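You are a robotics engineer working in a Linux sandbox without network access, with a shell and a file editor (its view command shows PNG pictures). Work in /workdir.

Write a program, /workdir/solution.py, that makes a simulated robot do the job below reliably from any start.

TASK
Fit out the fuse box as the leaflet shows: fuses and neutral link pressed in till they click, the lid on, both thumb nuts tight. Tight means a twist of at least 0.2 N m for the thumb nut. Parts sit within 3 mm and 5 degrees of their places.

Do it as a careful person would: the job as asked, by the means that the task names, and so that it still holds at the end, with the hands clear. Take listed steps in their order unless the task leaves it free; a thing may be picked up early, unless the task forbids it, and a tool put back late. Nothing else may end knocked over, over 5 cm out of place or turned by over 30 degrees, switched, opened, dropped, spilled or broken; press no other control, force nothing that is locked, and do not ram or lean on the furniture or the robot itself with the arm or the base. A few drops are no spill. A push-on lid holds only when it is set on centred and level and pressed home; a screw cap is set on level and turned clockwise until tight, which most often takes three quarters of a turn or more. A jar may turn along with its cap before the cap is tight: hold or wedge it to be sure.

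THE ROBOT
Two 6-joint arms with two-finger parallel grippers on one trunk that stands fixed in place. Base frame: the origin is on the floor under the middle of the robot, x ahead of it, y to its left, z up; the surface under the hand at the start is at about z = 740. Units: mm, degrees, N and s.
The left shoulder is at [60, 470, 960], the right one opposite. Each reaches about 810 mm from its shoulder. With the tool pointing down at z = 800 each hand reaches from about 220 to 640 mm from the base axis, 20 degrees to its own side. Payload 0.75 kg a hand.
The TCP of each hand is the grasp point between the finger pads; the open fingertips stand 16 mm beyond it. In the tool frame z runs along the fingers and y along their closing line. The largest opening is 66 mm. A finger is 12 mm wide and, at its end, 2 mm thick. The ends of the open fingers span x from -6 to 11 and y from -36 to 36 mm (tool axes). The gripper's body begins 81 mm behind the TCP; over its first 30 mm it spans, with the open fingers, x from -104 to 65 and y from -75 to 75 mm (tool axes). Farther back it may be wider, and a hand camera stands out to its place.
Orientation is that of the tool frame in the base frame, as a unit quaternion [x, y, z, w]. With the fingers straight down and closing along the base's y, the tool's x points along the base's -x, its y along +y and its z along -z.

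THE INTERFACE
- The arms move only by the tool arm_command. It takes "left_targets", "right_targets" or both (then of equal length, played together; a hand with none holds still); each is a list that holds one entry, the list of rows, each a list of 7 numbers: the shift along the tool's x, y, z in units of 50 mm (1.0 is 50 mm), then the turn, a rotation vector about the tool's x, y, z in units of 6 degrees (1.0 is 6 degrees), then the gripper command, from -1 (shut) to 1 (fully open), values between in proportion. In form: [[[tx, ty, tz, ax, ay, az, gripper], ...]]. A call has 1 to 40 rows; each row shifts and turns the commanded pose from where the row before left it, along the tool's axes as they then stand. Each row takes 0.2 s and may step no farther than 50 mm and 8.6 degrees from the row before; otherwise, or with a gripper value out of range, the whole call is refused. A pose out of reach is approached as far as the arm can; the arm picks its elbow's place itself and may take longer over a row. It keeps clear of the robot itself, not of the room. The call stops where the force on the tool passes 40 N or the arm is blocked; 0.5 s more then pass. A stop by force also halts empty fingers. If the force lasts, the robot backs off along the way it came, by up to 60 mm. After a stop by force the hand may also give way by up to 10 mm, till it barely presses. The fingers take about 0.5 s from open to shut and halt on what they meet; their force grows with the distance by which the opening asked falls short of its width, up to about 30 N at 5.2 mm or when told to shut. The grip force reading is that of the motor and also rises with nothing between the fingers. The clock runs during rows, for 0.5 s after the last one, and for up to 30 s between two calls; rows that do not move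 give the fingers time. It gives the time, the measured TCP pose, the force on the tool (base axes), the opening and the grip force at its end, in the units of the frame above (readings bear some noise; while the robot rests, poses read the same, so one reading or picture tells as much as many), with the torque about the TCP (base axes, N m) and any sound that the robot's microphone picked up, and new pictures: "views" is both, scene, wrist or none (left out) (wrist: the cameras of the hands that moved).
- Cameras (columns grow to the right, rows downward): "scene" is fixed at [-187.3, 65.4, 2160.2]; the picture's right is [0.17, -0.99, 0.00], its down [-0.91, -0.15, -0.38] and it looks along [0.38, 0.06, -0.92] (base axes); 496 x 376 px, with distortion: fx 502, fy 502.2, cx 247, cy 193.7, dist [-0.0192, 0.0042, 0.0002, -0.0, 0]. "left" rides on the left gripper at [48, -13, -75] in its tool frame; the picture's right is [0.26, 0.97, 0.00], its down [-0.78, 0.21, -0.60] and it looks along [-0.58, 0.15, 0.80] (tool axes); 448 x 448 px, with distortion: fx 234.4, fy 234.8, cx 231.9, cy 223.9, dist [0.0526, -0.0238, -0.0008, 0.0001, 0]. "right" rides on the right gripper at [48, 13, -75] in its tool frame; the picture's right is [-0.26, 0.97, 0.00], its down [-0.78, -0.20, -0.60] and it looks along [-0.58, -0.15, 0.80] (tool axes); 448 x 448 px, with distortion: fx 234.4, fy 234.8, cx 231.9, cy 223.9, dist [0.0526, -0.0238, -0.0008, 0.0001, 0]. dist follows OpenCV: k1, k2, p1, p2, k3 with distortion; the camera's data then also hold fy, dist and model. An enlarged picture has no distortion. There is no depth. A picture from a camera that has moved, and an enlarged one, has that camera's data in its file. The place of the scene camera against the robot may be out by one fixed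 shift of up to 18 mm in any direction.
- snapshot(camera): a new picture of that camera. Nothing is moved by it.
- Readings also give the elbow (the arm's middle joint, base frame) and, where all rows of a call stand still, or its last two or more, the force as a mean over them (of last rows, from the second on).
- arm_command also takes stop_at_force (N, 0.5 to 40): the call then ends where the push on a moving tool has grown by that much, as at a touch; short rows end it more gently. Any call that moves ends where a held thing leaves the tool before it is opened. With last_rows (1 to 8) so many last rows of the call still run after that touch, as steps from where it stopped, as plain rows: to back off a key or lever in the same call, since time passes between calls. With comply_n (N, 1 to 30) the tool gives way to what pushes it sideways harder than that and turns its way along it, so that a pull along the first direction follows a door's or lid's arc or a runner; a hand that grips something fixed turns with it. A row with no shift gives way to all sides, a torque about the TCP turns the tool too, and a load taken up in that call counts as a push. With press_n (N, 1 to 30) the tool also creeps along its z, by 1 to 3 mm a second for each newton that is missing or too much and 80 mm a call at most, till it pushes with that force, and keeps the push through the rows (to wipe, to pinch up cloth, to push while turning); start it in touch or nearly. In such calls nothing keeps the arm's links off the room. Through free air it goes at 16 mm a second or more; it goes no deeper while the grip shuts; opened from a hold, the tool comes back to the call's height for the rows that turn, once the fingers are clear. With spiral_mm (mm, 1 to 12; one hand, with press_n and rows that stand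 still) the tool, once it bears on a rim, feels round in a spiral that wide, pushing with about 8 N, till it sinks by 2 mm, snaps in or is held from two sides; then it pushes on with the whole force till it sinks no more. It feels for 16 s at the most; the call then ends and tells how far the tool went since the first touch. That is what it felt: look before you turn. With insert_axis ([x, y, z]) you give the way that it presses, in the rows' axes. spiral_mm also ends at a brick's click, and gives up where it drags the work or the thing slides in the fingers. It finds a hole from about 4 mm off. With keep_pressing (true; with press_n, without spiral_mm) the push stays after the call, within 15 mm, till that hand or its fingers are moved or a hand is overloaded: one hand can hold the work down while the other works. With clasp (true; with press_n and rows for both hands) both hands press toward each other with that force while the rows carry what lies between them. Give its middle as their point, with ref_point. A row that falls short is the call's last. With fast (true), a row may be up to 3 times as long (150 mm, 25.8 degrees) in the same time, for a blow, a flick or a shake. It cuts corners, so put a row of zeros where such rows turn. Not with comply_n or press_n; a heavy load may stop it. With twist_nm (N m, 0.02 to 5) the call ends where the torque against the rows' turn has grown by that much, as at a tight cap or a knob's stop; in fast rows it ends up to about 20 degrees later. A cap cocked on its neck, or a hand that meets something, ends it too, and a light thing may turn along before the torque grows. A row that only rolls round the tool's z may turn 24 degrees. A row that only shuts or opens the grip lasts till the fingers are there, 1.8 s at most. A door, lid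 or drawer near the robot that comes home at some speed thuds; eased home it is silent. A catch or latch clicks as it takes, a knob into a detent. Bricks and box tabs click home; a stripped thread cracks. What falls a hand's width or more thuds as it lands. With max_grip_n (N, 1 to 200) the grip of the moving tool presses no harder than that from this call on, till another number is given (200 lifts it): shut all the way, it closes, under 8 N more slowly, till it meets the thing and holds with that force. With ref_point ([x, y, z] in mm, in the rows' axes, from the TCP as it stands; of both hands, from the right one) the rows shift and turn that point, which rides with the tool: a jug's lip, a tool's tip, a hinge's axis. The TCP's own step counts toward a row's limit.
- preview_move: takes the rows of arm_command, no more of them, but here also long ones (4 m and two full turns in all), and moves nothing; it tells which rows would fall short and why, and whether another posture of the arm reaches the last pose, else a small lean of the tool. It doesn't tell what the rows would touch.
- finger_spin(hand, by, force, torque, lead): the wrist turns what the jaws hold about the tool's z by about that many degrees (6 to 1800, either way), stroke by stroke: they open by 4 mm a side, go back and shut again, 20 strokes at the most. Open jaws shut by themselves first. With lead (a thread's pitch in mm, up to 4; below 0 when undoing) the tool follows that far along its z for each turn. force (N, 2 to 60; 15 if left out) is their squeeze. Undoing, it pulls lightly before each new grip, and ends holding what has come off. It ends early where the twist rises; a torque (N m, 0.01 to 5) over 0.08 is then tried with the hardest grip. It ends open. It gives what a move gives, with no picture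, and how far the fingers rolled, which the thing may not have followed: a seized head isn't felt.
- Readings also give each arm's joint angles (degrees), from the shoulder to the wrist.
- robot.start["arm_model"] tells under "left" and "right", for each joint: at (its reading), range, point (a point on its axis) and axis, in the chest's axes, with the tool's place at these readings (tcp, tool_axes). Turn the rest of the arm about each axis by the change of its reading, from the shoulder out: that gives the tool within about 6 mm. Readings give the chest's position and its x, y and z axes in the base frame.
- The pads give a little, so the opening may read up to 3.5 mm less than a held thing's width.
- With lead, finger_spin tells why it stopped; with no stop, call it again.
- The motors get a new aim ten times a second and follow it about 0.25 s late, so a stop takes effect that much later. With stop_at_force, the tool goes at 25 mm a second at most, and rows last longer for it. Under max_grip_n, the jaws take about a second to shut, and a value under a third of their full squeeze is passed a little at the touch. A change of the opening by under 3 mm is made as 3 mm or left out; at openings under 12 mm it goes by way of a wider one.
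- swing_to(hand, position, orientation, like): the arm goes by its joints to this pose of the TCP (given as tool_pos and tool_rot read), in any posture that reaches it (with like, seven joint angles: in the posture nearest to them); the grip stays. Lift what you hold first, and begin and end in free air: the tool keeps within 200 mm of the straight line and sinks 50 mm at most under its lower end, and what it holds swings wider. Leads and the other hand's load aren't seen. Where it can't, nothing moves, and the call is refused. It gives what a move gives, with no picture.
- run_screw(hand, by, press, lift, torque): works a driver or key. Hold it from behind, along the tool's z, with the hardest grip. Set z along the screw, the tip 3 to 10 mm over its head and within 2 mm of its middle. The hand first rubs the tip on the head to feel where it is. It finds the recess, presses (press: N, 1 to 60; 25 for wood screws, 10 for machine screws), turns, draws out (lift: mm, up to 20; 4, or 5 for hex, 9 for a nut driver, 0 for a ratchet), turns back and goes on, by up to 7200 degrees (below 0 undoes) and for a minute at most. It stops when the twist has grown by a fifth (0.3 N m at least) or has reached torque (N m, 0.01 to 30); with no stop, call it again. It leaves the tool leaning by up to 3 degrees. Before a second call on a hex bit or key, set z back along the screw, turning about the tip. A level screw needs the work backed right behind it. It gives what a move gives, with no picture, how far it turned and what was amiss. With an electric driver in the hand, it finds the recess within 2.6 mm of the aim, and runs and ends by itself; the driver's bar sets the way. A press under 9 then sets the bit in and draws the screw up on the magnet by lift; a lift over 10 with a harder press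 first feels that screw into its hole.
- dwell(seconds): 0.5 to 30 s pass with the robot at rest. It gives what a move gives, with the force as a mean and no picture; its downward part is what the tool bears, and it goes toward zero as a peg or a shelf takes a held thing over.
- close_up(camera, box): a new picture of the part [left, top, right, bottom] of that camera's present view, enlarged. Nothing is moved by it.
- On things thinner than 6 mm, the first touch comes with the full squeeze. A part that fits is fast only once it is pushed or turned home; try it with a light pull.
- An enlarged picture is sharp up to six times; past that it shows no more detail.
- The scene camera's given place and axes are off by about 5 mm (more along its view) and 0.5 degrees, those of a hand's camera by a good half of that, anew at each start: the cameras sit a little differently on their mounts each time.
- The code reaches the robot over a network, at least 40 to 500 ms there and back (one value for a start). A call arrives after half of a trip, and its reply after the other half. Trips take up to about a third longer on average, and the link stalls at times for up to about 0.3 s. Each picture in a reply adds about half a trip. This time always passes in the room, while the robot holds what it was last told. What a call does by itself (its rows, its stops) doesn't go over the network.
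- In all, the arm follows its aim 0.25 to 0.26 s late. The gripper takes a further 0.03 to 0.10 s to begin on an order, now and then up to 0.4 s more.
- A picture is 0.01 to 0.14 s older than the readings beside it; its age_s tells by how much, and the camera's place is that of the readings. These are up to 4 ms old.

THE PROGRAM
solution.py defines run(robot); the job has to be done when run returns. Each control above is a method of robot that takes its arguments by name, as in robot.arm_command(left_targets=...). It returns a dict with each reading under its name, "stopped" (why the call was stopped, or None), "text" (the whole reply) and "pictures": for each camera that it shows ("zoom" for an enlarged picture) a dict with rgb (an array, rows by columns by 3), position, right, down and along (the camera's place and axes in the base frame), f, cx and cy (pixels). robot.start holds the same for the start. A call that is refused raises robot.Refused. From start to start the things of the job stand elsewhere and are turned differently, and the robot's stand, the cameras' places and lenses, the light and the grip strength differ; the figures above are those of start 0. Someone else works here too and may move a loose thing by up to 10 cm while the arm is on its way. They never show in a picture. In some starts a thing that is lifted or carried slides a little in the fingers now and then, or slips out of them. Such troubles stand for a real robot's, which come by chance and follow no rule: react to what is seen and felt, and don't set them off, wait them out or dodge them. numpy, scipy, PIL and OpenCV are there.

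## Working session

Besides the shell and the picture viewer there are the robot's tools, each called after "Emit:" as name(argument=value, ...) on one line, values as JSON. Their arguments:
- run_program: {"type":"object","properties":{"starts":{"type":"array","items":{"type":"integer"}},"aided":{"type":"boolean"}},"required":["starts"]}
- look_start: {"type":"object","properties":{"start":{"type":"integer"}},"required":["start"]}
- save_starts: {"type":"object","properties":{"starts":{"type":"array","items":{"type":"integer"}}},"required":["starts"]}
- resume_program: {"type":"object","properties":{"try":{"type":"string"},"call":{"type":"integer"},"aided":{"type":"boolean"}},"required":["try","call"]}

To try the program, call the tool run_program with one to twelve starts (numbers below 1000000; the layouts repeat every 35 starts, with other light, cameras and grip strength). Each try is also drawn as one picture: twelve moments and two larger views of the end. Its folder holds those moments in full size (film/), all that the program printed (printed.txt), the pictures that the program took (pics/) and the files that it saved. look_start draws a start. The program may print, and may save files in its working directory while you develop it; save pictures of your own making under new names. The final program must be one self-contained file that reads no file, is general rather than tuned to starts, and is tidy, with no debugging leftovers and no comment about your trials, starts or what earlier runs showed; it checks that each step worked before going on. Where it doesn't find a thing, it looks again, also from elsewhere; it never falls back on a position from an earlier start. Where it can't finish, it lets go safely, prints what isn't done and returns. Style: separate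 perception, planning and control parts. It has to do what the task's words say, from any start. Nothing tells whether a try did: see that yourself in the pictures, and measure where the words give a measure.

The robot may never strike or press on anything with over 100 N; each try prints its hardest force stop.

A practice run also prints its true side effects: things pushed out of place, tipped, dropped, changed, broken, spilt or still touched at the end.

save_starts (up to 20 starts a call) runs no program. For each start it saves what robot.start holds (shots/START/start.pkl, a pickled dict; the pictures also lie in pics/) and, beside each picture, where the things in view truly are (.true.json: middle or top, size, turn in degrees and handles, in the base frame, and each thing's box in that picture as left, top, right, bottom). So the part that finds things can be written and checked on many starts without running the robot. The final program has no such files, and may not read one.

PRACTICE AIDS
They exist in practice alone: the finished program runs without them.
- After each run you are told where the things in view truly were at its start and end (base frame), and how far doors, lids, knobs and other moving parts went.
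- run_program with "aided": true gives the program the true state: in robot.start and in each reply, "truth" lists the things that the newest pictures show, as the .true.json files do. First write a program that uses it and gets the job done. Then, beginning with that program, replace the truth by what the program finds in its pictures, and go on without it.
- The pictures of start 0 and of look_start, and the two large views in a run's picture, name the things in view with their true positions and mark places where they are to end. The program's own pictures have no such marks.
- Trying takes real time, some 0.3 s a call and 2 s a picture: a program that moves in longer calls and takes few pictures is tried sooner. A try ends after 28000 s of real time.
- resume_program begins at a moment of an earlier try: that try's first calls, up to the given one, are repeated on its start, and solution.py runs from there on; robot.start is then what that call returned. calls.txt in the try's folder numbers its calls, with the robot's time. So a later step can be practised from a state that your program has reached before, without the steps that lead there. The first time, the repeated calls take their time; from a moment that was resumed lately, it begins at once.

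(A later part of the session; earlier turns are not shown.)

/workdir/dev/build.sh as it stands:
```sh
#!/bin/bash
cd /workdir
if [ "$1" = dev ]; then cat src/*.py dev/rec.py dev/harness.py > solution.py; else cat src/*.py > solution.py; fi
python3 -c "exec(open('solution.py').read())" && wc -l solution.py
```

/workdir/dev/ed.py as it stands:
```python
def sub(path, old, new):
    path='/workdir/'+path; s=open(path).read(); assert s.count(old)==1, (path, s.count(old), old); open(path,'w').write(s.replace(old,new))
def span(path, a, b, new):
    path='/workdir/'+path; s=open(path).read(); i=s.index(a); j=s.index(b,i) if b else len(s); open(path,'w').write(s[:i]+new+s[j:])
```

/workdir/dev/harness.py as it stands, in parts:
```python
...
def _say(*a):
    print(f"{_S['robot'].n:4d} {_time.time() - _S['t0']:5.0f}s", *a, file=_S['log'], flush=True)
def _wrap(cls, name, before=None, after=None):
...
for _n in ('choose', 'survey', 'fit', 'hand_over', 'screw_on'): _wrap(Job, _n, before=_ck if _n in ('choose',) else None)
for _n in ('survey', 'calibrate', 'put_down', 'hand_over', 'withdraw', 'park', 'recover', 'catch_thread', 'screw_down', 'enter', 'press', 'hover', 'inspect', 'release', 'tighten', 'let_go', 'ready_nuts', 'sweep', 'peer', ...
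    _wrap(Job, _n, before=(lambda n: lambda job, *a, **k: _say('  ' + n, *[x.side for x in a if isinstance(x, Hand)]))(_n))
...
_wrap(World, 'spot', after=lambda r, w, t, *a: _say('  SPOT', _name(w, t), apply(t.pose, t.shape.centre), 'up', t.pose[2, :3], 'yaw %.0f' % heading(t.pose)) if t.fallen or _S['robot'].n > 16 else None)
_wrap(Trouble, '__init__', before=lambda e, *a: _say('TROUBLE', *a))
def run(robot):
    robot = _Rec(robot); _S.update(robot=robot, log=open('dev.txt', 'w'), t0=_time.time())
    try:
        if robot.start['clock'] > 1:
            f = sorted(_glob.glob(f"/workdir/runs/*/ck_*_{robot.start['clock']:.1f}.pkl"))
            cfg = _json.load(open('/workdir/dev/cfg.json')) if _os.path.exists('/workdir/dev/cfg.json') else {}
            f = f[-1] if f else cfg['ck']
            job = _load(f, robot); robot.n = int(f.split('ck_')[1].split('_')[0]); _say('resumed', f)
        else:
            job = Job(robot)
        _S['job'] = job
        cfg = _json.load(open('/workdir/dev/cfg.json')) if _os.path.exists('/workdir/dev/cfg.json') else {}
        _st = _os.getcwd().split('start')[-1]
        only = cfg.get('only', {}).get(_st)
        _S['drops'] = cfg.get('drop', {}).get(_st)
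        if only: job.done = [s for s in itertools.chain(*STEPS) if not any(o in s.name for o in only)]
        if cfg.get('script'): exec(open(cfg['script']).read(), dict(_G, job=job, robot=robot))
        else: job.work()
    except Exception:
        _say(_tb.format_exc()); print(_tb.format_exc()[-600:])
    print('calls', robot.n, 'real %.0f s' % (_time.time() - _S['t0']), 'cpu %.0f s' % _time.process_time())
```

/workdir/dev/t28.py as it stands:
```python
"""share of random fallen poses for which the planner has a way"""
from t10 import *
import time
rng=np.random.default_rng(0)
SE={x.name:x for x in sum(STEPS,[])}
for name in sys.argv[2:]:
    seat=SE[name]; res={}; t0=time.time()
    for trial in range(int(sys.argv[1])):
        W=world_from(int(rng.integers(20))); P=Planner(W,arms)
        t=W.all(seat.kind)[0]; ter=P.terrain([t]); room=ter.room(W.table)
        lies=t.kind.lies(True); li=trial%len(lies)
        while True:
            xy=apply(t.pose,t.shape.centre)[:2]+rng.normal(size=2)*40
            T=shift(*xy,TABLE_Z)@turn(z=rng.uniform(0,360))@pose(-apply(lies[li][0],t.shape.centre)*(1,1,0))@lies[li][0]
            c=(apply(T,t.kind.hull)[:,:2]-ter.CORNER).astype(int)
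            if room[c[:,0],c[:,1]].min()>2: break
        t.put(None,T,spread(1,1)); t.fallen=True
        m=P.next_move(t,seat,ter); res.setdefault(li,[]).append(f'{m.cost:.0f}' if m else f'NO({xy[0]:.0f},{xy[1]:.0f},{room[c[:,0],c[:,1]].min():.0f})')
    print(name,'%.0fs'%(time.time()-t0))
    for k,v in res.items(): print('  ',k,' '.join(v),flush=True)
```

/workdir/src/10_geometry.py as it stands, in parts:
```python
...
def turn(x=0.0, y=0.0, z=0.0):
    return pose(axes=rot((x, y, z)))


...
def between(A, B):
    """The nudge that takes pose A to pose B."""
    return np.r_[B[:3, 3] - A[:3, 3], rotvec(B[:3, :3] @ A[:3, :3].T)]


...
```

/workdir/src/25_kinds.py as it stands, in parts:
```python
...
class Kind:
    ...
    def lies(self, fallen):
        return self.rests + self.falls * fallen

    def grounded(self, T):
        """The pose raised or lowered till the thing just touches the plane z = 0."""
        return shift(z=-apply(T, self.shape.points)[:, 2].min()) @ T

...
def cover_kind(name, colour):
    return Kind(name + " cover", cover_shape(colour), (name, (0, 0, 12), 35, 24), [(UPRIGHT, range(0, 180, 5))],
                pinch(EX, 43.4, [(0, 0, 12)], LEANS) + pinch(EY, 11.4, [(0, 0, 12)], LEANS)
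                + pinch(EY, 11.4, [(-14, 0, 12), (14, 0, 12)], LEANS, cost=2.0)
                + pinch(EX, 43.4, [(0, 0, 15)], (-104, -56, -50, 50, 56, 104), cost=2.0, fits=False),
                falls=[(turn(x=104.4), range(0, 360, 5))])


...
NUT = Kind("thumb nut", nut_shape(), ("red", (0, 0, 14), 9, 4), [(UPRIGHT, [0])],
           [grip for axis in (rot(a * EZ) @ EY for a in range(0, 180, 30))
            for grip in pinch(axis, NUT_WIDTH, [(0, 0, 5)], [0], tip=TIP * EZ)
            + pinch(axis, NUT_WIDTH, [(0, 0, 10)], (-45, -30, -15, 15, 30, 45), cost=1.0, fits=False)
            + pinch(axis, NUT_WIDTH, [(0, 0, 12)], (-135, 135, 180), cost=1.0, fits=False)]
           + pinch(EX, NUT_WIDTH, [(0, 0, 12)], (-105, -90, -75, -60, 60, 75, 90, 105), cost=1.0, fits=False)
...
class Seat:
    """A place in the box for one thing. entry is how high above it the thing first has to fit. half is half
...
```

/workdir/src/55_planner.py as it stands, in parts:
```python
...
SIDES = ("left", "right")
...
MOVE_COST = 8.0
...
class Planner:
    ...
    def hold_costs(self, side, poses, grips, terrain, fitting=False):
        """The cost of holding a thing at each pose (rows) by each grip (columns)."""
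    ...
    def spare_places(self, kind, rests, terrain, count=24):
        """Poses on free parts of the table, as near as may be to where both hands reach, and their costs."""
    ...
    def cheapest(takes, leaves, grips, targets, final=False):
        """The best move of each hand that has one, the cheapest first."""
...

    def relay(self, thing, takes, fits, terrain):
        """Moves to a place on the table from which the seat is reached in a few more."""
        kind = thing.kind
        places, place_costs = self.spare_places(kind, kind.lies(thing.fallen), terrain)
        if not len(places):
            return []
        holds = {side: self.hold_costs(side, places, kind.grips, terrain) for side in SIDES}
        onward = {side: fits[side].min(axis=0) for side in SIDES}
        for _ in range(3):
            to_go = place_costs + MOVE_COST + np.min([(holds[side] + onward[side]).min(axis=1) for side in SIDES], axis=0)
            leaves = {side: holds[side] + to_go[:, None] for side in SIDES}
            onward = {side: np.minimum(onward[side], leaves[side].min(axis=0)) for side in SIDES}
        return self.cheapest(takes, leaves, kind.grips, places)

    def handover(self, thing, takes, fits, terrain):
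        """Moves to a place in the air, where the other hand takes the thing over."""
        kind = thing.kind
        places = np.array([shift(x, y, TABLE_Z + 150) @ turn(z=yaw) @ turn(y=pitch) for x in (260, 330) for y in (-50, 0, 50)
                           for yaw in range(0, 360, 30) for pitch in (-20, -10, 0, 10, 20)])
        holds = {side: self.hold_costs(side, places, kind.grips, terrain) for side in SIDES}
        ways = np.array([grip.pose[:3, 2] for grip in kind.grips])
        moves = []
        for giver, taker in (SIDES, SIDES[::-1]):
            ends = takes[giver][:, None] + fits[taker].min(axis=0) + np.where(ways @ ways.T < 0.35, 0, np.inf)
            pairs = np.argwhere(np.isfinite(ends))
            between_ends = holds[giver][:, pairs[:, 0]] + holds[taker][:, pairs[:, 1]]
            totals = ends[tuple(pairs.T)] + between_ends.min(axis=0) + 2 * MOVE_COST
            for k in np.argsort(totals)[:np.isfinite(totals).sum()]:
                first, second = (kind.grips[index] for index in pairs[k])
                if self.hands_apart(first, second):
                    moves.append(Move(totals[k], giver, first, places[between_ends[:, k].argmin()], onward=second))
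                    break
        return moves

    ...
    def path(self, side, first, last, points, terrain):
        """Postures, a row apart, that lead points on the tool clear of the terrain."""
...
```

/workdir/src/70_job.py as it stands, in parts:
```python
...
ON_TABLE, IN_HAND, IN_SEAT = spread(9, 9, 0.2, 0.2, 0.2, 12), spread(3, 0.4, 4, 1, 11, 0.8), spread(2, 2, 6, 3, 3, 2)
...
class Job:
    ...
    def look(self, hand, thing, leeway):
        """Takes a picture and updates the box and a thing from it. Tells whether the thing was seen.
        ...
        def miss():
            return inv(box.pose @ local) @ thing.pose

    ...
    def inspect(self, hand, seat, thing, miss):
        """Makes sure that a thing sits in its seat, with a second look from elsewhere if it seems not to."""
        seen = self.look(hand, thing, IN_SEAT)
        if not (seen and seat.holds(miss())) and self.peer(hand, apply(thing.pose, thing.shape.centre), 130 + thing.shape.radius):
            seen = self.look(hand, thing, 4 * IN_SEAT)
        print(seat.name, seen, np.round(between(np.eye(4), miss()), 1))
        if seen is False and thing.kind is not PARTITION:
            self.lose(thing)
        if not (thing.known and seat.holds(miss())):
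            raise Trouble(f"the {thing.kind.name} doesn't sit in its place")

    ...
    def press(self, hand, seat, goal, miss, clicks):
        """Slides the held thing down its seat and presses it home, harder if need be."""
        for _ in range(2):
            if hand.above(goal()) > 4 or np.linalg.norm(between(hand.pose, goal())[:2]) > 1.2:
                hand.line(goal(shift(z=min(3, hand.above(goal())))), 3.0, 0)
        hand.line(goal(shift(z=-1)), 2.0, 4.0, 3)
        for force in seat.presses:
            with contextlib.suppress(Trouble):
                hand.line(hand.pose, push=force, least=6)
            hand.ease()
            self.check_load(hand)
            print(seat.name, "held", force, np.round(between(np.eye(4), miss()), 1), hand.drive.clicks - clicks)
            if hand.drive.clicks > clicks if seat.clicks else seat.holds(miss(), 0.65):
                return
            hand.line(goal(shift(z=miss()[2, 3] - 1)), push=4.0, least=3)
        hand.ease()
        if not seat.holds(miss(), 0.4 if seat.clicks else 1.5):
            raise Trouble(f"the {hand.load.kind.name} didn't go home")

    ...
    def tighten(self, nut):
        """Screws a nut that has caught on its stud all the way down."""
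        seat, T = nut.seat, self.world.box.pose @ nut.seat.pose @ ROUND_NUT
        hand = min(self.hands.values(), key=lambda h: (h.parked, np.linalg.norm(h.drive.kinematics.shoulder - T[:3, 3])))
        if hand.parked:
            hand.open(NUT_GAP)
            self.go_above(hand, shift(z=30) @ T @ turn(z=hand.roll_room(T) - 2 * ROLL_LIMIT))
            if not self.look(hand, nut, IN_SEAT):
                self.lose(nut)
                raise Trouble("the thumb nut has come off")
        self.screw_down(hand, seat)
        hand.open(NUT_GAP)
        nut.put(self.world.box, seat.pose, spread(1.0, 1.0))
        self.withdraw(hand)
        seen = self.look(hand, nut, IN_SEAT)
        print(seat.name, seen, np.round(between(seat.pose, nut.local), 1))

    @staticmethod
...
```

```bash
cd /workdir; cat > tmp/e.py <<'EOF'
import sys; sys.path.insert(0,'/workdir/dev')
from ed import *
span('src/55_planner.py',"    def relay(self","    def handover(self",'''    def relay(self, thing, takes, fits, terrain):
        """Moves to a place on the table from which the seat is reached in a few more. A thing that has fallen
        may also be left nearly upright, to right itself."""
        kind = thing.kind
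        places, place_costs = self.spare_places(kind, kind.lies(thing.fallen), terrain)
        if not len(places):
            return []
        holds = {side: self.hold_costs(side, places, kind.grips, terrain) for side in SIDES}
        targets, ends, sets = places, np.arange(len(places)), holds
        if thing.fallen:
            upright = np.flatnonzero(places[:, 2, 2] > 0.99)
            tipped = [kind.grounded(turn(x=tip)) for tip in (-20, 20)]
            tipped = np.concatenate([places[upright] @ T for T in tipped])
            targets, ends = np.concatenate([places, tipped]), np.r_[ends, upright, upright]
            sets = {side: np.vstack([holds[side], self.hold_costs(side, tipped, kind.grips, terrain) + 4]) for side in SIDES}
        onward = {side: fits[side].min(axis=0) for side in SIDES}
        for _ in range(3):
            to_go = place_costs + MOVE_COST + np.min([(holds[side] + onward[side]).min(axis=1) for side in SIDES], axis=0)
            leaves = {side: sets[side] + to_go[ends, None] for side in SIDES}
            onward = {side: np.minimum(onward[side], leaves[side].min(axis=0)) for side in SIDES}
        return self.cheapest(takes, leaves, kind.grips, targets)

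''')
sub('src/25_kinds.py',"(-104, -56, -50, 50, 56, 104)","(-104, -70, -63, 63, 70, 104)")
EOF
python3 tmp/e.py; cd dev; export OMP_NUM_THREADS=1; (python3 t28.py 24 'far thumb nut'  > ../tmp/o1.txt 2>&1 &) ; python3 t28.py 24 'green cover' 'far left grommet'  > ../tmp/o2.txt 2>&1; sleep 10; cat ../tmp/o1.txt ../tmp/o2.txt
```

```text
green cover 8s
   0 8 10 8 9 9 9 8 8 8 8 8 8
   1 67 37 37 47 36 58 52 64 37 31 35 50
far left grommet 34s
   0 16 8 12 23 9 9 20 9
   1 42 55 43 46 47 44 NO(587,122,46) 36
   2 58 32 42 54 25 33 45 50
```

```bash
cd /workdir; cat > tmp/e.py <<'EOF'
import sys; sys.path.insert(0,'/workdir/dev')
from ed import *
sub('src/70_job.py',"""        print(seat.name, seen, np.round(between(np.eye(4), miss()), 1))
""","")
sub('src/70_job.py',"""            print(seat.name, "held", force, np.round(between(np.eye(4), miss()), 1), hand.drive.clicks - clicks)
""","")
sub('src/70_job.py',"""        seen = self.look(hand, nut, IN_SEAT)
        print(seat.name, seen, np.round(between(seat.pose, nut.local), 1))
""","""        self.look(hand, nut, IN_SEAT)
""")
sub('dev/harness.py',"_wrap(Trouble, ","""_holds = Seat.holds
def _h(T, share=1.0):
    r = _holds(T, share); _say('   HOLDS', share, r, between(np.eye(4), T)); return r
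Seat.holds = staticmethod(_h)
_wrap(Seat, 'receives', after=lambda r, s, T, aim: _say('   RECEIVES', r, between(np.eye(4), T)))
_wrap(Job, 'tighten', after=lambda r, job, nut: _say('   NUT', between(nut.seat.pose, nut.local)))
_wrap(Job, 'press', after=lambda r, job, hand, seat, goal, miss, clicks: _say('   PRESSED', seat.name, between(np.eye(4), miss()), 'clicks', hand.drive.clicks - clicks))
_wrap(Trouble, """)
sub('dev/harness.py',"'sweep', 'peer',","'sweep', 'review', 'peer',")
EOF
python3 tmp/e.py; echo '{}' > dev/cfg.json; dev/build.sh dev; cd dev; export OMP_NUM_THREADS=1; (python3 dry.py 18 > ../tmp/o1.txt 2>&1 &) ; python3 dry.py slip=0.1 tumble=60 7 > ../tmp/o2.txt 2>&1; sleep 5; cat ../tmp/o1.txt ../tmp/o2.txt; du -sh ../runs; df -h /workdir | tail -1
```

```text
2474 solution.py
18 box [373. 300.] 71s calls 588 pics 162 rows 4489 {'survey': 1, 'take': 26} done 15 
   notes [] 
   hits []
7 box [423. 200.] 79s calls 597 pics 162 rows 4841 {'survey': 1, 'take': 24, 'hand_over': 2} done 15 
   notes [] 
   hits []
1.7G	../runs
/dev/vda        252G  3.4G   78G   5% /
```

Emit:
run_program(starts=[0,1,2,10,12,14,15,16,17,18,19,41], aided=true)

```text
start 0: the program ran to its end; ended at 1916 s after 735 calls; force stops 0; side effects: none; picture: runs/024_start0/film.png
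truly, at the start (base frame, mm): wide grommet middle [249.0, 221.0, 753.0], turned 95.0 degrees; narrow grommet middle [536.0, 386.0, 753.0], turned -31.0 degrees; narrow grommet middle [240.0, 114.0, 753.0], turned -75.0 degrees; partition middle [513.0, 58.0, 779.0], turned -90.0 degrees; partition middle [513.0, 13.0, 779.0], turned -90.0 degrees; partition middle [513.0, -29.0, 779.0], turned -90.0 degrees; terminal cover middle [346.0, -277.0, 752.0], turned -4.0 degrees; terminal cover middle [243.0, 390.0, 752.0], turned 118.0 degrees; box lid middle [548.0, 611.0, 778.0], turned -94.0 degrees; blade fuse middle [419.0, -23.0, 754.0], turned -17.0 degrees; blade fuse middle [343.0, 57.0, 754.0], turned -168.0 degrees; blade fuse middle [315.0, -29.0, 754.0], turned 89.0 degrees; neutral link middle [291.0, -120.0, 751.0], turned 144.0 degrees; thumb nut middle [492.0, -103.0, 750.0], turned 29.0 degrees; thumb nut middle [504.0, -196.0, 750.0], turned -104.0 degrees; leaflet middle [714.0, 134.0, 873.0], turned -91.0 degrees
truly, at the end (base frame, mm): wide grommet middle [330.0, 250.0, 763.0], turned 91.0 degrees; narrow grommet middle [517.0, 279.0, 763.0], turned 90.0 degrees; narrow grommet middle [516.0, 216.0, 763.0], turned -90.0 degrees; partition middle [422.0, 201.0, 779.0], turned 90.0 degrees; partition middle [423.0, 250.0, 779.0], turned 90.0 degrees; partition middle [423.0, 298.0, 779.0], turned -90.0 degrees; terminal cover middle [365.0, 249.0, 782.0], turned -90.0 degrees; terminal cover middle [481.0, 250.0, 782.0], turned 90.0 degrees; box lid middle [425.0, 250.0, 814.0], turned -90.0 degrees; blade fuse middle [423.0, 322.0, 780.0], turned -90.0 degrees; blade fuse middle [423.0, 226.0, 780.0], turned 90.0 degrees; blade fuse middle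 [423.0, 274.0, 780.0], turned -90.0 degrees; neutral link middle [423.0, 178.0, 780.0], turned -90.0 degrees; thumb nut middle [343.0, 160.0, 840.0], turned 119.0 degrees; thumb nut middle [503.0, 340.0, 840.0], turned -47.0 degrees
The fuse box is fitted out.
calls 735 real 3262 s cpu 202 s

start 1: the program ran to its end; ended at 1609 s after 733 calls; force stops 0; side effects: none; picture: runs/024_start1/film.png
truly, at the start (base frame, mm): wide grommet middle [263.0, 129.0, 753.0], turned 47.0 degrees; narrow grommet middle [276.0, 58.0, 753.0], turned -115.0 degrees; narrow grommet middle [539.0, 79.0, 753.0], turned 137.0 degrees; partition middle [513.0, -91.0, 779.0], turned -90.0 degrees; partition middle [513.0, -136.0, 779.0], turned -90.0 degrees; partition middle [513.0, -179.0, 779.0], turned -90.0 degrees; terminal cover middle [357.0, -250.0, 752.0], turned 74.0 degrees; terminal cover middle [245.0, 411.0, 752.0], turned 66.0 degrees; box lid middle [459.0, 393.0, 778.0], turned -63.0 degrees; blade fuse middle [278.0, 221.0, 754.0], turned -11.0 degrees; blade fuse middle [380.0, -66.0, 754.0], turned -79.0 degrees; blade fuse middle [348.0, -428.0, 754.0], turned 36.0 degrees; neutral link middle [256.0, -300.0, 751.0], turned -110.0 degrees; thumb nut middle [445.0, -223.0, 750.0], turned -9.0 degrees; thumb nut middle [499.0, -258.0, 750.0], turned -149.0 degrees
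truly, at the end (base frame, mm): wide grommet middle [330.0, 100.0, 763.0], turned -90.0 degrees; narrow grommet middle [516.0, 66.0, 763.0], turned -90.0 degrees; narrow grommet middle [516.0, 130.0, 763.0], turned -90.0 degrees; partition middle [422.0, 100.0, 779.0], turned 90.0 degrees; partition middle [424.0, 52.0, 779.0], turned -90.0 degrees; partition middle [423.0, 148.0, 779.0], turned 90.0 degrees; terminal cover middle [365.0, 100.0, 782.0], turned -90.0 degrees; terminal cover middle [482.0, 99.0, 782.0], turned -90.0 degrees; box lid middle [424.0, 100.0, 814.0], turned -90.0 degrees; blade fuse middle [423.0, 76.0, 780.0], turned 90.0 degrees; blade fuse middle [423.0, 172.0, 780.0], turned -90.0 degrees; blade fuse middle [423.0, 124.0, 780.0], turned -90.0 degrees; neutral link middle [423.0, 28.0, 780.0], turned -90.0 degrees; thumb nut middle [503.0, 190.0, 840.0], turned 111.0 degrees; thumb nut middle [343.0, 10.0, 840.0], turned 33.0 degrees
fuse L1: the right arm was held up
The fuse box is fitted out.
calls 733 real 2851 s cpu 204 s

start 2: the program ran to its end; ended at 1663 s after 667 calls; force stops 0; side effects: none; picture: runs/024_start2/film.png
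truly, at the start (base frame, mm): wide grommet middle [252.0, 244.0, 753.0], turned -163.0 degrees; narrow grommet middle [248.0, 61.0, 753.0], turned 96.0 degrees; narrow grommet middle [517.0, 357.0, 753.0], turned 175.0 degrees; partition middle [513.0, 8.0, 779.0], turned -90.0 degrees; partition middle [513.0, -37.0, 779.0], turned -90.0 degrees; partition middle [513.0, -79.0, 779.0], turned -90.0 degrees; terminal cover middle [463.0, -305.0, 752.0], turned -35.0 degrees; terminal cover middle [266.0, 476.0, 752.0], turned 61.0 degrees; box lid middle [552.0, 580.0, 778.0], turned 95.0 degrees; blade fuse middle [327.0, -13.0, 754.0], turned -33.0 degrees; blade fuse middle [417.0, -41.0, 754.0], turned -3.0 degrees; blade fuse middle [517.0, -169.0, 754.0], turned 82.0 degrees; neutral link middle [332.0, -228.0, 751.0], turned -84.0 degrees; thumb nut middle [251.0, 151.0, 750.0], turned 5.0 degrees; thumb nut middle [634.0, -179.0, 750.0], turned -176.0 degrees; leaflet middle [718.0, 87.0, 873.0], turned -95.0 degrees
truly, at the end (base frame, mm): wide grommet middle [330.0, 200.0, 763.0], turned 90.0 degrees; narrow grommet middle [516.0, 166.0, 763.0], turned -90.0 degrees; narrow grommet middle [516.0, 230.0, 763.0], turned 90.0 degrees; partition middle [423.0, 249.0, 779.0], turned -90.0 degrees; partition middle [424.0, 152.0, 779.0], turned -90.0 degrees; partition middle [424.0, 201.0, 779.0], turned -90.0 degrees; terminal cover middle [365.0, 200.0, 782.0], turned 90.0 degrees; terminal cover middle [481.0, 200.0, 782.0], turned 90.0 degrees; box lid middle [424.0, 200.0, 814.0], turned -90.0 degrees; blade fuse middle [423.0, 176.0, 780.0], turned -90.0 degrees; blade fuse middle [423.0, 224.0, 780.0], turned 90.0 degrees; blade fuse middle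 [423.0, 272.0, 780.0], turned 90.0 degrees; neutral link middle [423.0, 128.0, 780.0], turned -90.0 degrees; thumb nut middle [503.0, 290.0, 840.0], turned 136.0 degrees; thumb nut middle [343.0, 110.0, 840.0], turned 73.0 degrees
neutral link: stopped in row 5 (left hand): the held thing left the tool; the commanded pose is now the measured one
The fuse box is fitted out.
calls 667 real 2975 s cpu 200 s

start 10: the program ran to its end; ended at 1537 s after 711 calls; force stops 0; side effects: none; picture: runs/024_start10/film.png
truly, at the start (base frame, mm): wide grommet middle [276.0, 244.0, 753.0], turned 63.0 degrees; narrow grommet middle [252.0, 333.0, 753.0], turned 177.0 degrees; narrow grommet middle [261.0, 183.0, 753.0], turned 166.0 degrees; partition middle [513.0, 8.0, 779.0], turned -90.0 degrees; partition middle [513.0, -37.0, 779.0], turned -90.0 degrees; partition middle [513.0, -79.0, 779.0], turned -90.0 degrees; terminal cover middle [430.0, -122.0, 752.0], turned -96.0 degrees; terminal cover middle [267.0, 515.0, 752.0], turned -135.0 degrees; box lid middle [484.0, 511.0, 778.0], turned -169.0 degrees; blade fuse middle [300.0, -268.0, 754.0], turned 131.0 degrees; blade fuse middle [290.0, -15.0, 764.0], turned -119.0 degrees; blade fuse middle [280.0, -128.0, 754.0], turned 90.0 degrees; neutral link middle [465.0, -296.0, 751.0], turned -61.0 degrees; thumb nut middle [581.0, 139.0, 750.0], turned 67.0 degrees; thumb nut middle [372.0, 25.0, 750.0], turned -36.0 degrees; leaflet middle [738.0, 200.0, 873.0], turned -95.0 degrees
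truly, at the end (base frame, mm): wide grommet middle [330.0, 200.0, 763.0], turned 90.0 degrees; narrow grommet middle [516.0, 166.0, 763.0], turned -90.0 degrees; narrow grommet middle [516.0, 230.0, 763.0], turned -90.0 degrees; partition middle [422.0, 247.0, 779.0], turned -90.0 degrees; partition middle [422.0, 152.0, 779.0], turned -90.0 degrees; partition middle [422.0, 199.0, 779.0], turned -90.0 degrees; terminal cover middle [365.0, 200.0, 782.0], turned 90.0 degrees; terminal cover middle [481.0, 201.0, 782.0], turned -91.0 degrees; box lid middle [424.0, 200.0, 814.0], turned -90.0 degrees; blade fuse middle [423.0, 224.0, 780.0], turned 90.0 degrees; blade fuse middle [423.0, 272.0, 780.0], turned -90.0 degrees; blade fuse middle [423.0, 176.0, 780.0], turned 90.0 degrees; neutral link middle [423.0, 128.0, 780.0], turned 90.0 degrees; thumb nut middle [503.0, 290.0, 840.0], turned -159.0 degrees; thumb nut middle [343.0, 110.0, 840.0], turned -75.0 degrees
The fuse box is fitted out.
calls 711 real 2776 s cpu 197 s

start 12: the program ran to its end; ended at 1045 s after 451 calls; force stops 0; side effects: none; picture: runs/024_start12/film.png
truly, at the start (base frame, mm): wide grommet middle [248.0, -57.0, 753.0], turned -37.0 degrees; narrow grommet middle [340.0, 278.0, 753.0], turned 18.0 degrees; narrow grommet middle [545.0, 131.0, 753.0], turned -156.0 degrees; partition middle [513.0, -91.0, 779.0], turned -90.0 degrees; partition middle [513.0, -136.0, 779.0], turned -90.0 degrees; partition middle [513.0, -179.0, 779.0], turned -90.0 degrees; terminal cover middle [388.0, -131.0, 752.0], turned -86.0 degrees; terminal cover middle [250.0, 310.0, 752.0], turned -89.0 degrees; box lid middle [472.0, 430.0, 778.0], turned -4.0 degrees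; blade fuse middle [302.0, -193.0, 754.0], turned -26.0 degrees; blade fuse middle [287.0, -391.0, 754.0], turned -14.0 degrees; blade fuse middle [261.0, 63.0, 754.0], turned -14.0 degrees; neutral link middle [409.0, -326.0, 751.0], turned 147.0 degrees; thumb nut middle [543.0, -282.0, 750.0], turned 62.0 degrees; thumb nut middle [521.0, -354.0, 750.0], turned 178.0 degrees; leaflet middle [716.0, 58.0, 873.0], turned -99.0 degrees
truly, at the end (base frame, mm): wide grommet middle [330.0, 100.0, 763.0], turned -90.0 degrees; narrow grommet middle [515.0, 130.0, 763.0], turned 90.0 degrees; narrow grommet middle [516.0, 66.0, 763.0], turned 90.0 degrees; partition middle [423.0, 51.0, 779.0], turned 90.0 degrees; partition middle [261.0, 47.0, 773.0], turned -180.0 degrees; partition middle [513.0, -179.0, 779.0], turned -90.0 degrees; terminal cover middle [388.0, -131.0, 752.0], turned -86.0 degrees; terminal cover middle [250.0, 310.0, 752.0], turned -89.0 degrees; box lid middle [472.0, 430.0, 778.0], turned -4.0 degrees; blade fuse middle [423.0, 172.0, 780.0], turned 90.0 degrees; blade fuse middle [423.0, 124.0, 780.0], turned 90.0 degrees; blade fuse middle [423.0, 76.0, 780.0], turned -90.0 degrees; neutral link middle [423.0, 28.0, 780.0], turned -90.0 degrees; thumb nut middle [543.0, -282.0, 750.0], turned 62.0 degrees; thumb nut middle [521.0, -354.0, 750.0], turned 178.0 degrees
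far left grommet: the narrow grommet isn't where it was
partition 2: no way to bring a partition to its seat
partition 2: no way to bring a partition to its seat
partition 2: no way to bring a partition to its seat
partition 2: no way to bring a partition to its seat
partition 2: no way to bring a partition to its seat
partition 2: no way to bring a partition to its seat
Not done: partition 2, partition 3, green cover, yellow cover, lid, far thumb nut, near thumb nut
calls 451 real 1834 s cpu 177 s

start 14: the program ran to its end; ended at 1439 s after 646 calls; force stops 0; side effects: none; picture: runs/024_start14/film.png
truly, at the start (base frame, mm): wide grommet middle [305.0, 348.0, 753.0], turned 82.0 degrees; narrow grommet middle [402.0, 56.0, 753.0], turned -5.0 degrees; narrow grommet middle [555.0, 169.0, 753.0], turned -175.0 degrees; partition middle [513.0, 58.0, 779.0], turned -90.0 degrees; partition middle [513.0, 13.0, 779.0], turned -90.0 degrees; partition middle [513.0, -29.0, 779.0], turned -90.0 degrees; terminal cover middle [401.0, -63.0, 752.0], turned 67.0 degrees; terminal cover middle [256.0, 555.0, 752.0], turned 82.0 degrees; box lid middle [466.0, 593.0, 778.0], turned 56.0 degrees; blade fuse middle [323.0, 86.0, 754.0], turned 35.0 degrees; blade fuse middle [294.0, -51.0, 764.0], turned -69.0 degrees; blade fuse middle [264.0, -217.0, 754.0], turned -62.0 degrees; neutral link middle [386.0, -242.0, 751.0], turned 77.0 degrees; thumb nut middle [559.0, -216.0, 750.0], turned 113.0 degrees; thumb nut middle [647.0, -60.0, 750.0], turned -149.0 degrees; leaflet middle [740.0, 332.0, 873.0], turned -97.0 degrees
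truly, at the end (base frame, mm): wide grommet middle [331.0, 250.0, 763.0], turned -90.0 degrees; narrow grommet middle [516.0, 280.0, 763.0], turned 90.0 degrees; narrow grommet middle [516.0, 216.0, 763.0], turned -90.0 degrees; partition middle [423.0, 202.0, 779.0], turned 90.0 degrees; partition middle [423.0, 251.0, 779.0], turned 90.0 degrees; partition middle [422.0, 298.0, 779.0], turned -90.0 degrees; terminal cover middle [365.0, 250.0, 782.0], turned 90.0 degrees; terminal cover middle [481.0, 249.0, 782.0], turned 90.0 degrees; box lid middle [423.0, 252.0, 814.0], turned -90.0 degrees; blade fuse middle [423.0, 274.0, 780.0], turned 90.0 degrees; blade fuse middle [423.0, 322.0, 780.0], turned 90.0 degrees; blade fuse middle [423.0, 226.0, 780.0], turned 90.0 degrees; neutral link middle [423.0, 178.0, 780.0], turned 90.0 degrees; thumb nut middle [503.0, 340.0, 840.0], turned -113.0 degrees; thumb nut middle [343.0, 160.0, 840.0], turned 96.0 degrees
The fuse box is fitted out.
calls 646 real 2565 s cpu 186 s

start 15: the program ran to its end; ended at 1659 s after 770 calls; force stops 1, the hardest at 40 N; side effects: none; picture: runs/024_start15/film.png
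truly, at the start (base frame, mm): wide grommet middle [323.0, 34.0, 753.0], turned -146.0 degrees; narrow grommet middle [317.0, -24.0, 753.0], turned 135.0 degrees; narrow grommet middle [599.0, 158.0, 753.0], turned 75.0 degrees; partition middle [513.0, 8.0, 779.0], turned -90.0 degrees; partition middle [513.0, -37.0, 779.0], turned -90.0 degrees; partition middle [513.0, -79.0, 779.0], turned -90.0 degrees; terminal cover middle [402.0, -59.0, 752.0], turned 97.0 degrees; terminal cover middle [267.0, 373.0, 752.0], turned 106.0 degrees; box lid middle [501.0, 462.0, 778.0], turned 90.0 degrees; blade fuse middle [425.0, -301.0, 754.0], turned 134.0 degrees; blade fuse middle [567.0, 67.0, 754.0], turned 39.0 degrees; blade fuse middle [239.0, 25.0, 754.0], turned -30.0 degrees; neutral link middle [328.0, -111.0, 751.0], turned 6.0 degrees; thumb nut middle [502.0, -206.0, 750.0], turned 16.0 degrees; thumb nut middle [246.0, -182.0, 750.0], turned -172.0 degrees
truly, at the end (base frame, mm): wide grommet middle [330.0, 200.0, 763.0], turned -90.0 degrees; narrow grommet middle [516.0, 230.0, 763.0], turned -90.0 degrees; narrow grommet middle [516.0, 166.0, 763.0], turned 90.0 degrees; partition middle [422.0, 152.0, 779.0], turned -90.0 degrees; partition middle [424.0, 200.0, 779.0], turned -90.0 degrees; partition middle [423.0, 249.0, 779.0], turned -90.0 degrees; terminal cover middle [365.0, 200.0, 782.0], turned -90.0 degrees; terminal cover middle [481.0, 200.0, 782.0], turned 90.0 degrees; box lid middle [422.0, 200.0, 814.0], turned -90.0 degrees; blade fuse middle [423.0, 272.0, 780.0], turned 90.0 degrees; blade fuse middle [423.0, 176.0, 780.0], turned -90.0 degrees; blade fuse middle [423.0, 224.0, 780.0], turned 90.0 degrees; neutral link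 middle [423.0, 128.0, 780.0], turned 90.0 degrees; thumb nut middle [503.0, 290.0, 840.0], turned 118.0 degrees; thumb nut middle [343.0, 110.0, 840.0], turned -39.0 degrees
yellow cover: the fingers didn't close on the yellow cover
The fuse box is fitted out.
calls 770 real 2923 s cpu 208 s

start 16: the program ran to its end; ended at 1685 s after 697 calls; force stops 0; side effects: none; picture: runs/024_start16/film.png
truly, at the start (base frame, mm): wide grommet middle [269.0, 7.0, 753.0], turned 113.0 degrees; narrow grommet middle [241.0, 103.0, 753.0], turned -109.0 degrees; narrow grommet middle [272.0, 232.0, 753.0], turned -68.0 degrees; partition middle [513.0, -91.0, 779.0], turned -90.0 degrees; partition middle [513.0, -136.0, 779.0], turned -90.0 degrees; partition middle [513.0, -179.0, 779.0], turned -90.0 degrees; terminal cover middle [463.0, -237.0, 752.0], turned 172.0 degrees; terminal cover middle [282.0, 441.0, 752.0], turned -63.0 degrees; box lid middle [483.0, 382.0, 778.0], turned 98.0 degrees; blade fuse middle [316.0, -113.0, 754.0], turned 125.0 degrees; blade fuse middle [438.0, -351.0, 754.0], turned 116.0 degrees; blade fuse middle [314.0, -242.0, 754.0], turned 134.0 degrees; neutral link middle [295.0, -341.0, 751.0], turned 2.0 degrees; thumb nut middle [616.0, -302.0, 750.0], turned -108.0 degrees; thumb nut middle [352.0, -345.0, 750.0], turned 86.0 degrees
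truly, at the end (base frame, mm): wide grommet middle [330.0, 100.0, 763.0], turned 90.0 degrees; narrow grommet middle [516.0, 66.0, 763.0], turned -89.0 degrees; narrow grommet middle [516.0, 130.0, 763.0], turned 90.0 degrees; partition middle [422.0, 100.0, 779.0], turned 90.0 degrees; partition middle [423.0, 148.0, 779.0], turned 90.0 degrees; partition middle [423.0, 51.0, 779.0], turned -90.0 degrees; terminal cover middle [365.0, 99.0, 782.0], turned 90.0 degrees; terminal cover middle [482.0, 99.0, 782.0], turned -90.0 degrees; box lid middle [424.0, 99.0, 814.0], turned -90.0 degrees; blade fuse middle [423.0, 76.0, 780.0], turned -90.0 degrees; blade fuse middle [423.0, 172.0, 780.0], turned 90.0 degrees; blade fuse middle [423.0, 124.0, 780.0], turned -90.0 degrees; neutral link middle [423.0, 28.0, 780.0], turned -90.0 degrees; thumb nut middle [343.0, 10.0, 840.0], turned 102.0 degrees; thumb nut middle [503.0, 190.0, 840.0], turned -168.0 degrees
fuse L1: stopped in row 5 (right hand): the held thing left the tool; the commanded pose is now the measured one
neutral link: stopped in row 5 (right hand): the held thing left the tool; the commanded pose is now the measured one
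The fuse box is fitted out.
calls 697 real 2918 s cpu 207 s

start 17: the program ran to its end; ended at 946 s after 414 calls; force stops 0; side effects: none; picture: runs/024_start17/film.png
truly, at the start (base frame, mm): wide grommet middle [435.0, -66.0, 753.0], turned 99.0 degrees; narrow grommet middle [336.0, 15.0, 753.0], turned -60.0 degrees; narrow grommet middle [276.0, 213.0, 753.0], turned -80.0 degrees; partition middle [513.0, -42.0, 779.0], turned -90.0 degrees; partition middle [513.0, -87.0, 779.0], turned -90.0 degrees; partition middle [513.0, -129.0, 779.0], turned -90.0 degrees; terminal cover middle [565.0, -242.0, 752.0], turned 89.0 degrees; terminal cover middle [268.0, 343.0, 752.0], turned 49.0 degrees; box lid middle [486.0, 457.0, 778.0], turned 102.0 degrees; blade fuse middle [250.0, 47.0, 754.0], turned 35.0 degrees; blade fuse middle [339.0, -246.0, 754.0], turned -107.0 degrees; blade fuse middle [488.0, -197.0, 754.0], turned 88.0 degrees; neutral link middle [325.0, -53.0, 751.0], turned 72.0 degrees; thumb nut middle [567.0, 112.0, 750.0], turned 118.0 degrees; thumb nut middle [347.0, -129.0, 750.0], turned 125.0 degrees; leaflet middle [746.0, 105.0, 873.0], turned -89.0 degrees
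truly, at the end (base frame, mm): wide grommet middle [330.0, 150.0, 763.0], turned 90.0 degrees; narrow grommet middle [516.0, 116.0, 763.0], turned 90.0 degrees; narrow grommet middle [517.0, 180.0, 763.0], turned 90.0 degrees; partition middle [513.0, -38.0, 779.0], turned -90.0 degrees; partition middle [382.0, -51.0, 741.0], turned 180.0 degrees; partition middle [513.0, -129.0, 779.0], turned -90.0 degrees; terminal cover middle [565.0, -242.0, 752.0], turned 89.0 degrees; terminal cover middle [268.0, 343.0, 752.0], turned 49.0 degrees; box lid middle [486.0, 457.0, 778.0], turned 102.0 degrees; blade fuse middle [423.0, 126.0, 780.0], turned 90.0 degrees; blade fuse middle [423.0, 174.0, 780.0], turned -90.0 degrees; blade fuse middle [423.0, 222.0, 780.0], turned 90.0 degrees; neutral link middle [423.0, 78.0, 780.0], turned -90.0 degrees; thumb nut middle [567.0, 112.0, 750.0], turned 118.0 degrees; thumb nut middle [347.0, -129.0, 750.0], turned 125.0 degrees
near grommet: the wide grommet didn't go home
partition 1: no way to bring a partition to its seat
partition 1: no way to bring a partition to its seat
partition 1: no way to bring a partition to its seat
partition 1: no way to bring a partition to its seat
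partition 1: no way to bring a partition to its seat
partition 1: no way to bring a partition to its seat
Not done: partition 1, partition 2, partition 3, green cover, yellow cover, lid, far thumb nut, near thumb nut
calls 414 real 1648 s cpu 160 s

start 18: the program ran to its end; ended at 1709 s after 791 calls; force stops 0; side effects: none; picture: runs/024_start18/film.png
truly, at the start (base frame, mm): wide grommet middle [229.0, 389.0, 753.0], turned 72.0 degrees; narrow grommet middle [343.0, 427.0, 753.0], turned 158.0 degrees; narrow grommet middle [250.0, 137.0, 753.0], turned 109.0 degrees; partition middle [463.0, 108.0, 779.0], turned -90.0 degrees; partition middle [463.0, 63.0, 779.0], turned -90.0 degrees; partition middle [463.0, 21.0, 779.0], turned -90.0 degrees; terminal cover middle [415.0, -51.0, 752.0], turned 6.0 degrees; terminal cover middle [216.0, 588.0, 752.0], turned -64.0 degrees; box lid middle [392.0, 581.0, 778.0], turned -92.0 degrees; blade fuse middle [229.0, 246.0, 754.0], turned 129.0 degrees; blade fuse middle [374.0, -131.0, 754.0], turned 45.0 degrees; blade fuse middle [352.0, 78.0, 754.0], turned 18.0 degrees; neutral link middle [283.0, -123.0, 751.0], turned -173.0 degrees; thumb nut middle [372.0, 155.0, 750.0], turned -102.0 degrees; thumb nut middle [492.0, 243.0, 750.0], turned 32.0 degrees; leaflet middle [652.0, 424.0, 873.0], turned -84.0 degrees
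truly, at the end (base frame, mm): wide grommet middle [280.0, 300.0, 763.0], turned 90.0 degrees; narrow grommet middle [466.0, 266.0, 763.0], turned 90.0 degrees; narrow grommet middle [466.0, 330.0, 763.0], turned 90.0 degrees; partition middle [372.0, 252.0, 779.0], turned -90.0 degrees; partition middle [373.0, 347.0, 779.0], turned 90.0 degrees; terminal cover middle [315.0, 300.0, 782.0], turned 90.0 degrees; terminal cover middle [432.0, 299.0, 782.0], turned -90.0 degrees; box lid middle [374.0, 300.0, 814.0], turned -90.0 degrees; blade fuse middle [373.0, 276.0, 780.0], turned 90.0 degrees; blade fuse middle [373.0, 324.0, 780.0], turned 90.0 degrees; blade fuse middle [373.0, 372.0, 780.0], turned -90.0 degrees; neutral link middle [373.0, 228.0, 780.0], turned -90.0 degrees; thumb nut middle [453.0, 390.0, 840.0], turned -48.0 degrees; thumb nut middle [293.0, 210.0, 840.0], turned 75.0 degrees
fuse L3: the fuse isn't where it was
near thumb nut: the fingers didn't close on the thumb nut
near thumb nut: the thumb nut has come off
The fuse box is fitted out.
calls 791 real 2987 s cpu 235 s

start 19: the program ran to its end; ended at 1371 s after 644 calls; force stops 0; side effects: none; picture: runs/024_start19/film.png
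truly, at the start (base frame, mm): wide grommet middle [628.0, 265.0, 753.0], turned -113.0 degrees; narrow grommet middle [546.0, 404.0, 753.0], turned -83.0 degrees; narrow grommet middle [287.0, 164.0, 753.0], turned -107.0 degrees; partition middle [563.0, 58.0, 779.0], turned -90.0 degrees; partition middle [563.0, 13.0, 779.0], turned -90.0 degrees; partition middle [563.0, -29.0, 779.0], turned -90.0 degrees; terminal cover middle [485.0, 27.0, 752.0], turned -96.0 degrees; terminal cover middle [271.0, 385.0, 752.0], turned -87.0 degrees; box lid middle [479.0, 614.0, 778.0], turned 125.0 degrees; blade fuse middle [333.0, 44.0, 754.0], turned -40.0 degrees; blade fuse middle [296.0, -83.0, 754.0], turned -126.0 degrees; blade fuse middle [419.0, -207.0, 754.0], turned 7.0 degrees; neutral link middle [419.0, 43.0, 751.0], turned -179.0 degrees; thumb nut middle [625.0, 187.0, 750.0], turned 112.0 degrees; thumb nut middle [485.0, -144.0, 750.0], turned -102.0 degrees
truly, at the end (base frame, mm): wide grommet middle [380.0, 249.0, 763.0], turned 90.0 degrees; narrow grommet middle [566.0, 280.0, 763.0], turned 90.0 degrees; narrow grommet middle [566.0, 216.0, 763.0], turned 90.0 degrees; partition middle [472.0, 202.0, 779.0], turned -90.0 degrees; partition middle [473.0, 298.0, 779.0], turned -90.0 degrees; terminal cover middle [415.0, 250.0, 782.0], turned -89.0 degrees; terminal cover middle [530.0, 250.0, 782.0], turned -90.0 degrees; box lid middle [474.0, 251.0, 814.0], turned -90.0 degrees; blade fuse middle [473.0, 226.0, 780.0], turned -90.0 degrees; blade fuse middle [473.0, 274.0, 780.0], turned 90.0 degrees; blade fuse middle [473.0, 322.0, 780.0], turned 90.0 degrees; neutral link middle [473.0, 178.0, 780.0], turned 90.0 degrees; thumb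 nut middle [553.0, 340.0, 840.0], turned -111.0 degrees; thumb nut middle [393.0, 160.0, 840.0], turned -8.0 degrees
The fuse box is fitted out.
calls 644 real 2478 s cpu 202 s

start 41: the program ran to its end; ended at 1559 s after 670 calls; force stops 0; side effects: none; picture: runs/024_start41/film.png
truly, at the start (base frame, mm): wide grommet middle [260.0, 237.0, 753.0], turned 10.0 degrees; narrow grommet middle [307.0, 320.0, 753.0], turned -143.0 degrees; narrow grommet middle [550.0, 244.0, 753.0], turned -105.0 degrees; partition middle [513.0, 58.0, 779.0], turned -90.0 degrees; partition middle [513.0, 13.0, 779.0], turned -90.0 degrees; partition middle [513.0, -29.0, 779.0], turned -90.0 degrees; terminal cover middle [293.0, 4.0, 752.0], turned -171.0 degrees; terminal cover middle [284.0, 549.0, 752.0], turned -80.0 degrees; box lid middle [462.0, 614.0, 778.0], turned 3.0 degrees; blade fuse middle [351.0, 106.0, 754.0], turned -115.0 degrees; blade fuse middle [505.0, 112.0, 754.0], turned -77.0 degrees; blade fuse middle [461.0, -233.0, 754.0], turned 11.0 degrees; neutral link middle [347.0, -136.0, 751.0], turned -35.0 degrees; thumb nut middle [447.0, -155.0, 750.0], turned 38.0 degrees; thumb nut middle [443.0, -74.0, 750.0], turned -3.0 degrees; leaflet middle [703.0, 170.0, 873.0], turned -83.0 degrees
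truly, at the end (base frame, mm): wide grommet middle [330.0, 250.0, 763.0], turned 90.0 degrees; narrow grommet middle [516.0, 280.0, 763.0], turned -90.0 degrees; narrow grommet middle [516.0, 216.0, 763.0], turned -90.0 degrees; partition middle [422.0, 202.0, 779.0], turned 90.0 degrees; partition middle [423.0, 250.0, 779.0], turned 90.0 degrees; partition middle [424.0, 298.0, 779.0], turned -90.0 degrees; terminal cover middle [365.0, 249.0, 782.0], turned -90.0 degrees; terminal cover middle [481.0, 250.0, 782.0], turned -90.0 degrees; box lid middle [424.0, 251.0, 814.0], turned -90.0 degrees; blade fuse middle [423.0, 226.0, 780.0], turned 90.0 degrees; blade fuse middle [423.0, 274.0, 780.0], turned -90.0 degrees; blade fuse middle [423.0, 322.0, 780.0], turned 90.0 degrees; neutral link middle [423.0, 178.0, 780.0], turned 90.0 degrees; thumb nut middle [503.0, 340.0, 840.0], turned 163.0 degrees; thumb nut middle [343.0, 160.0, 840.0], turned 105.0 degrees
far left grommet: the narrow grommet isn't where it was
fuse L1: stopped in row 5 (right hand): the held thing left the tool; the commanded pose is now the measured one
The fuse box is fitted out.
calls 670 real 2759 s cpu 218 s
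```

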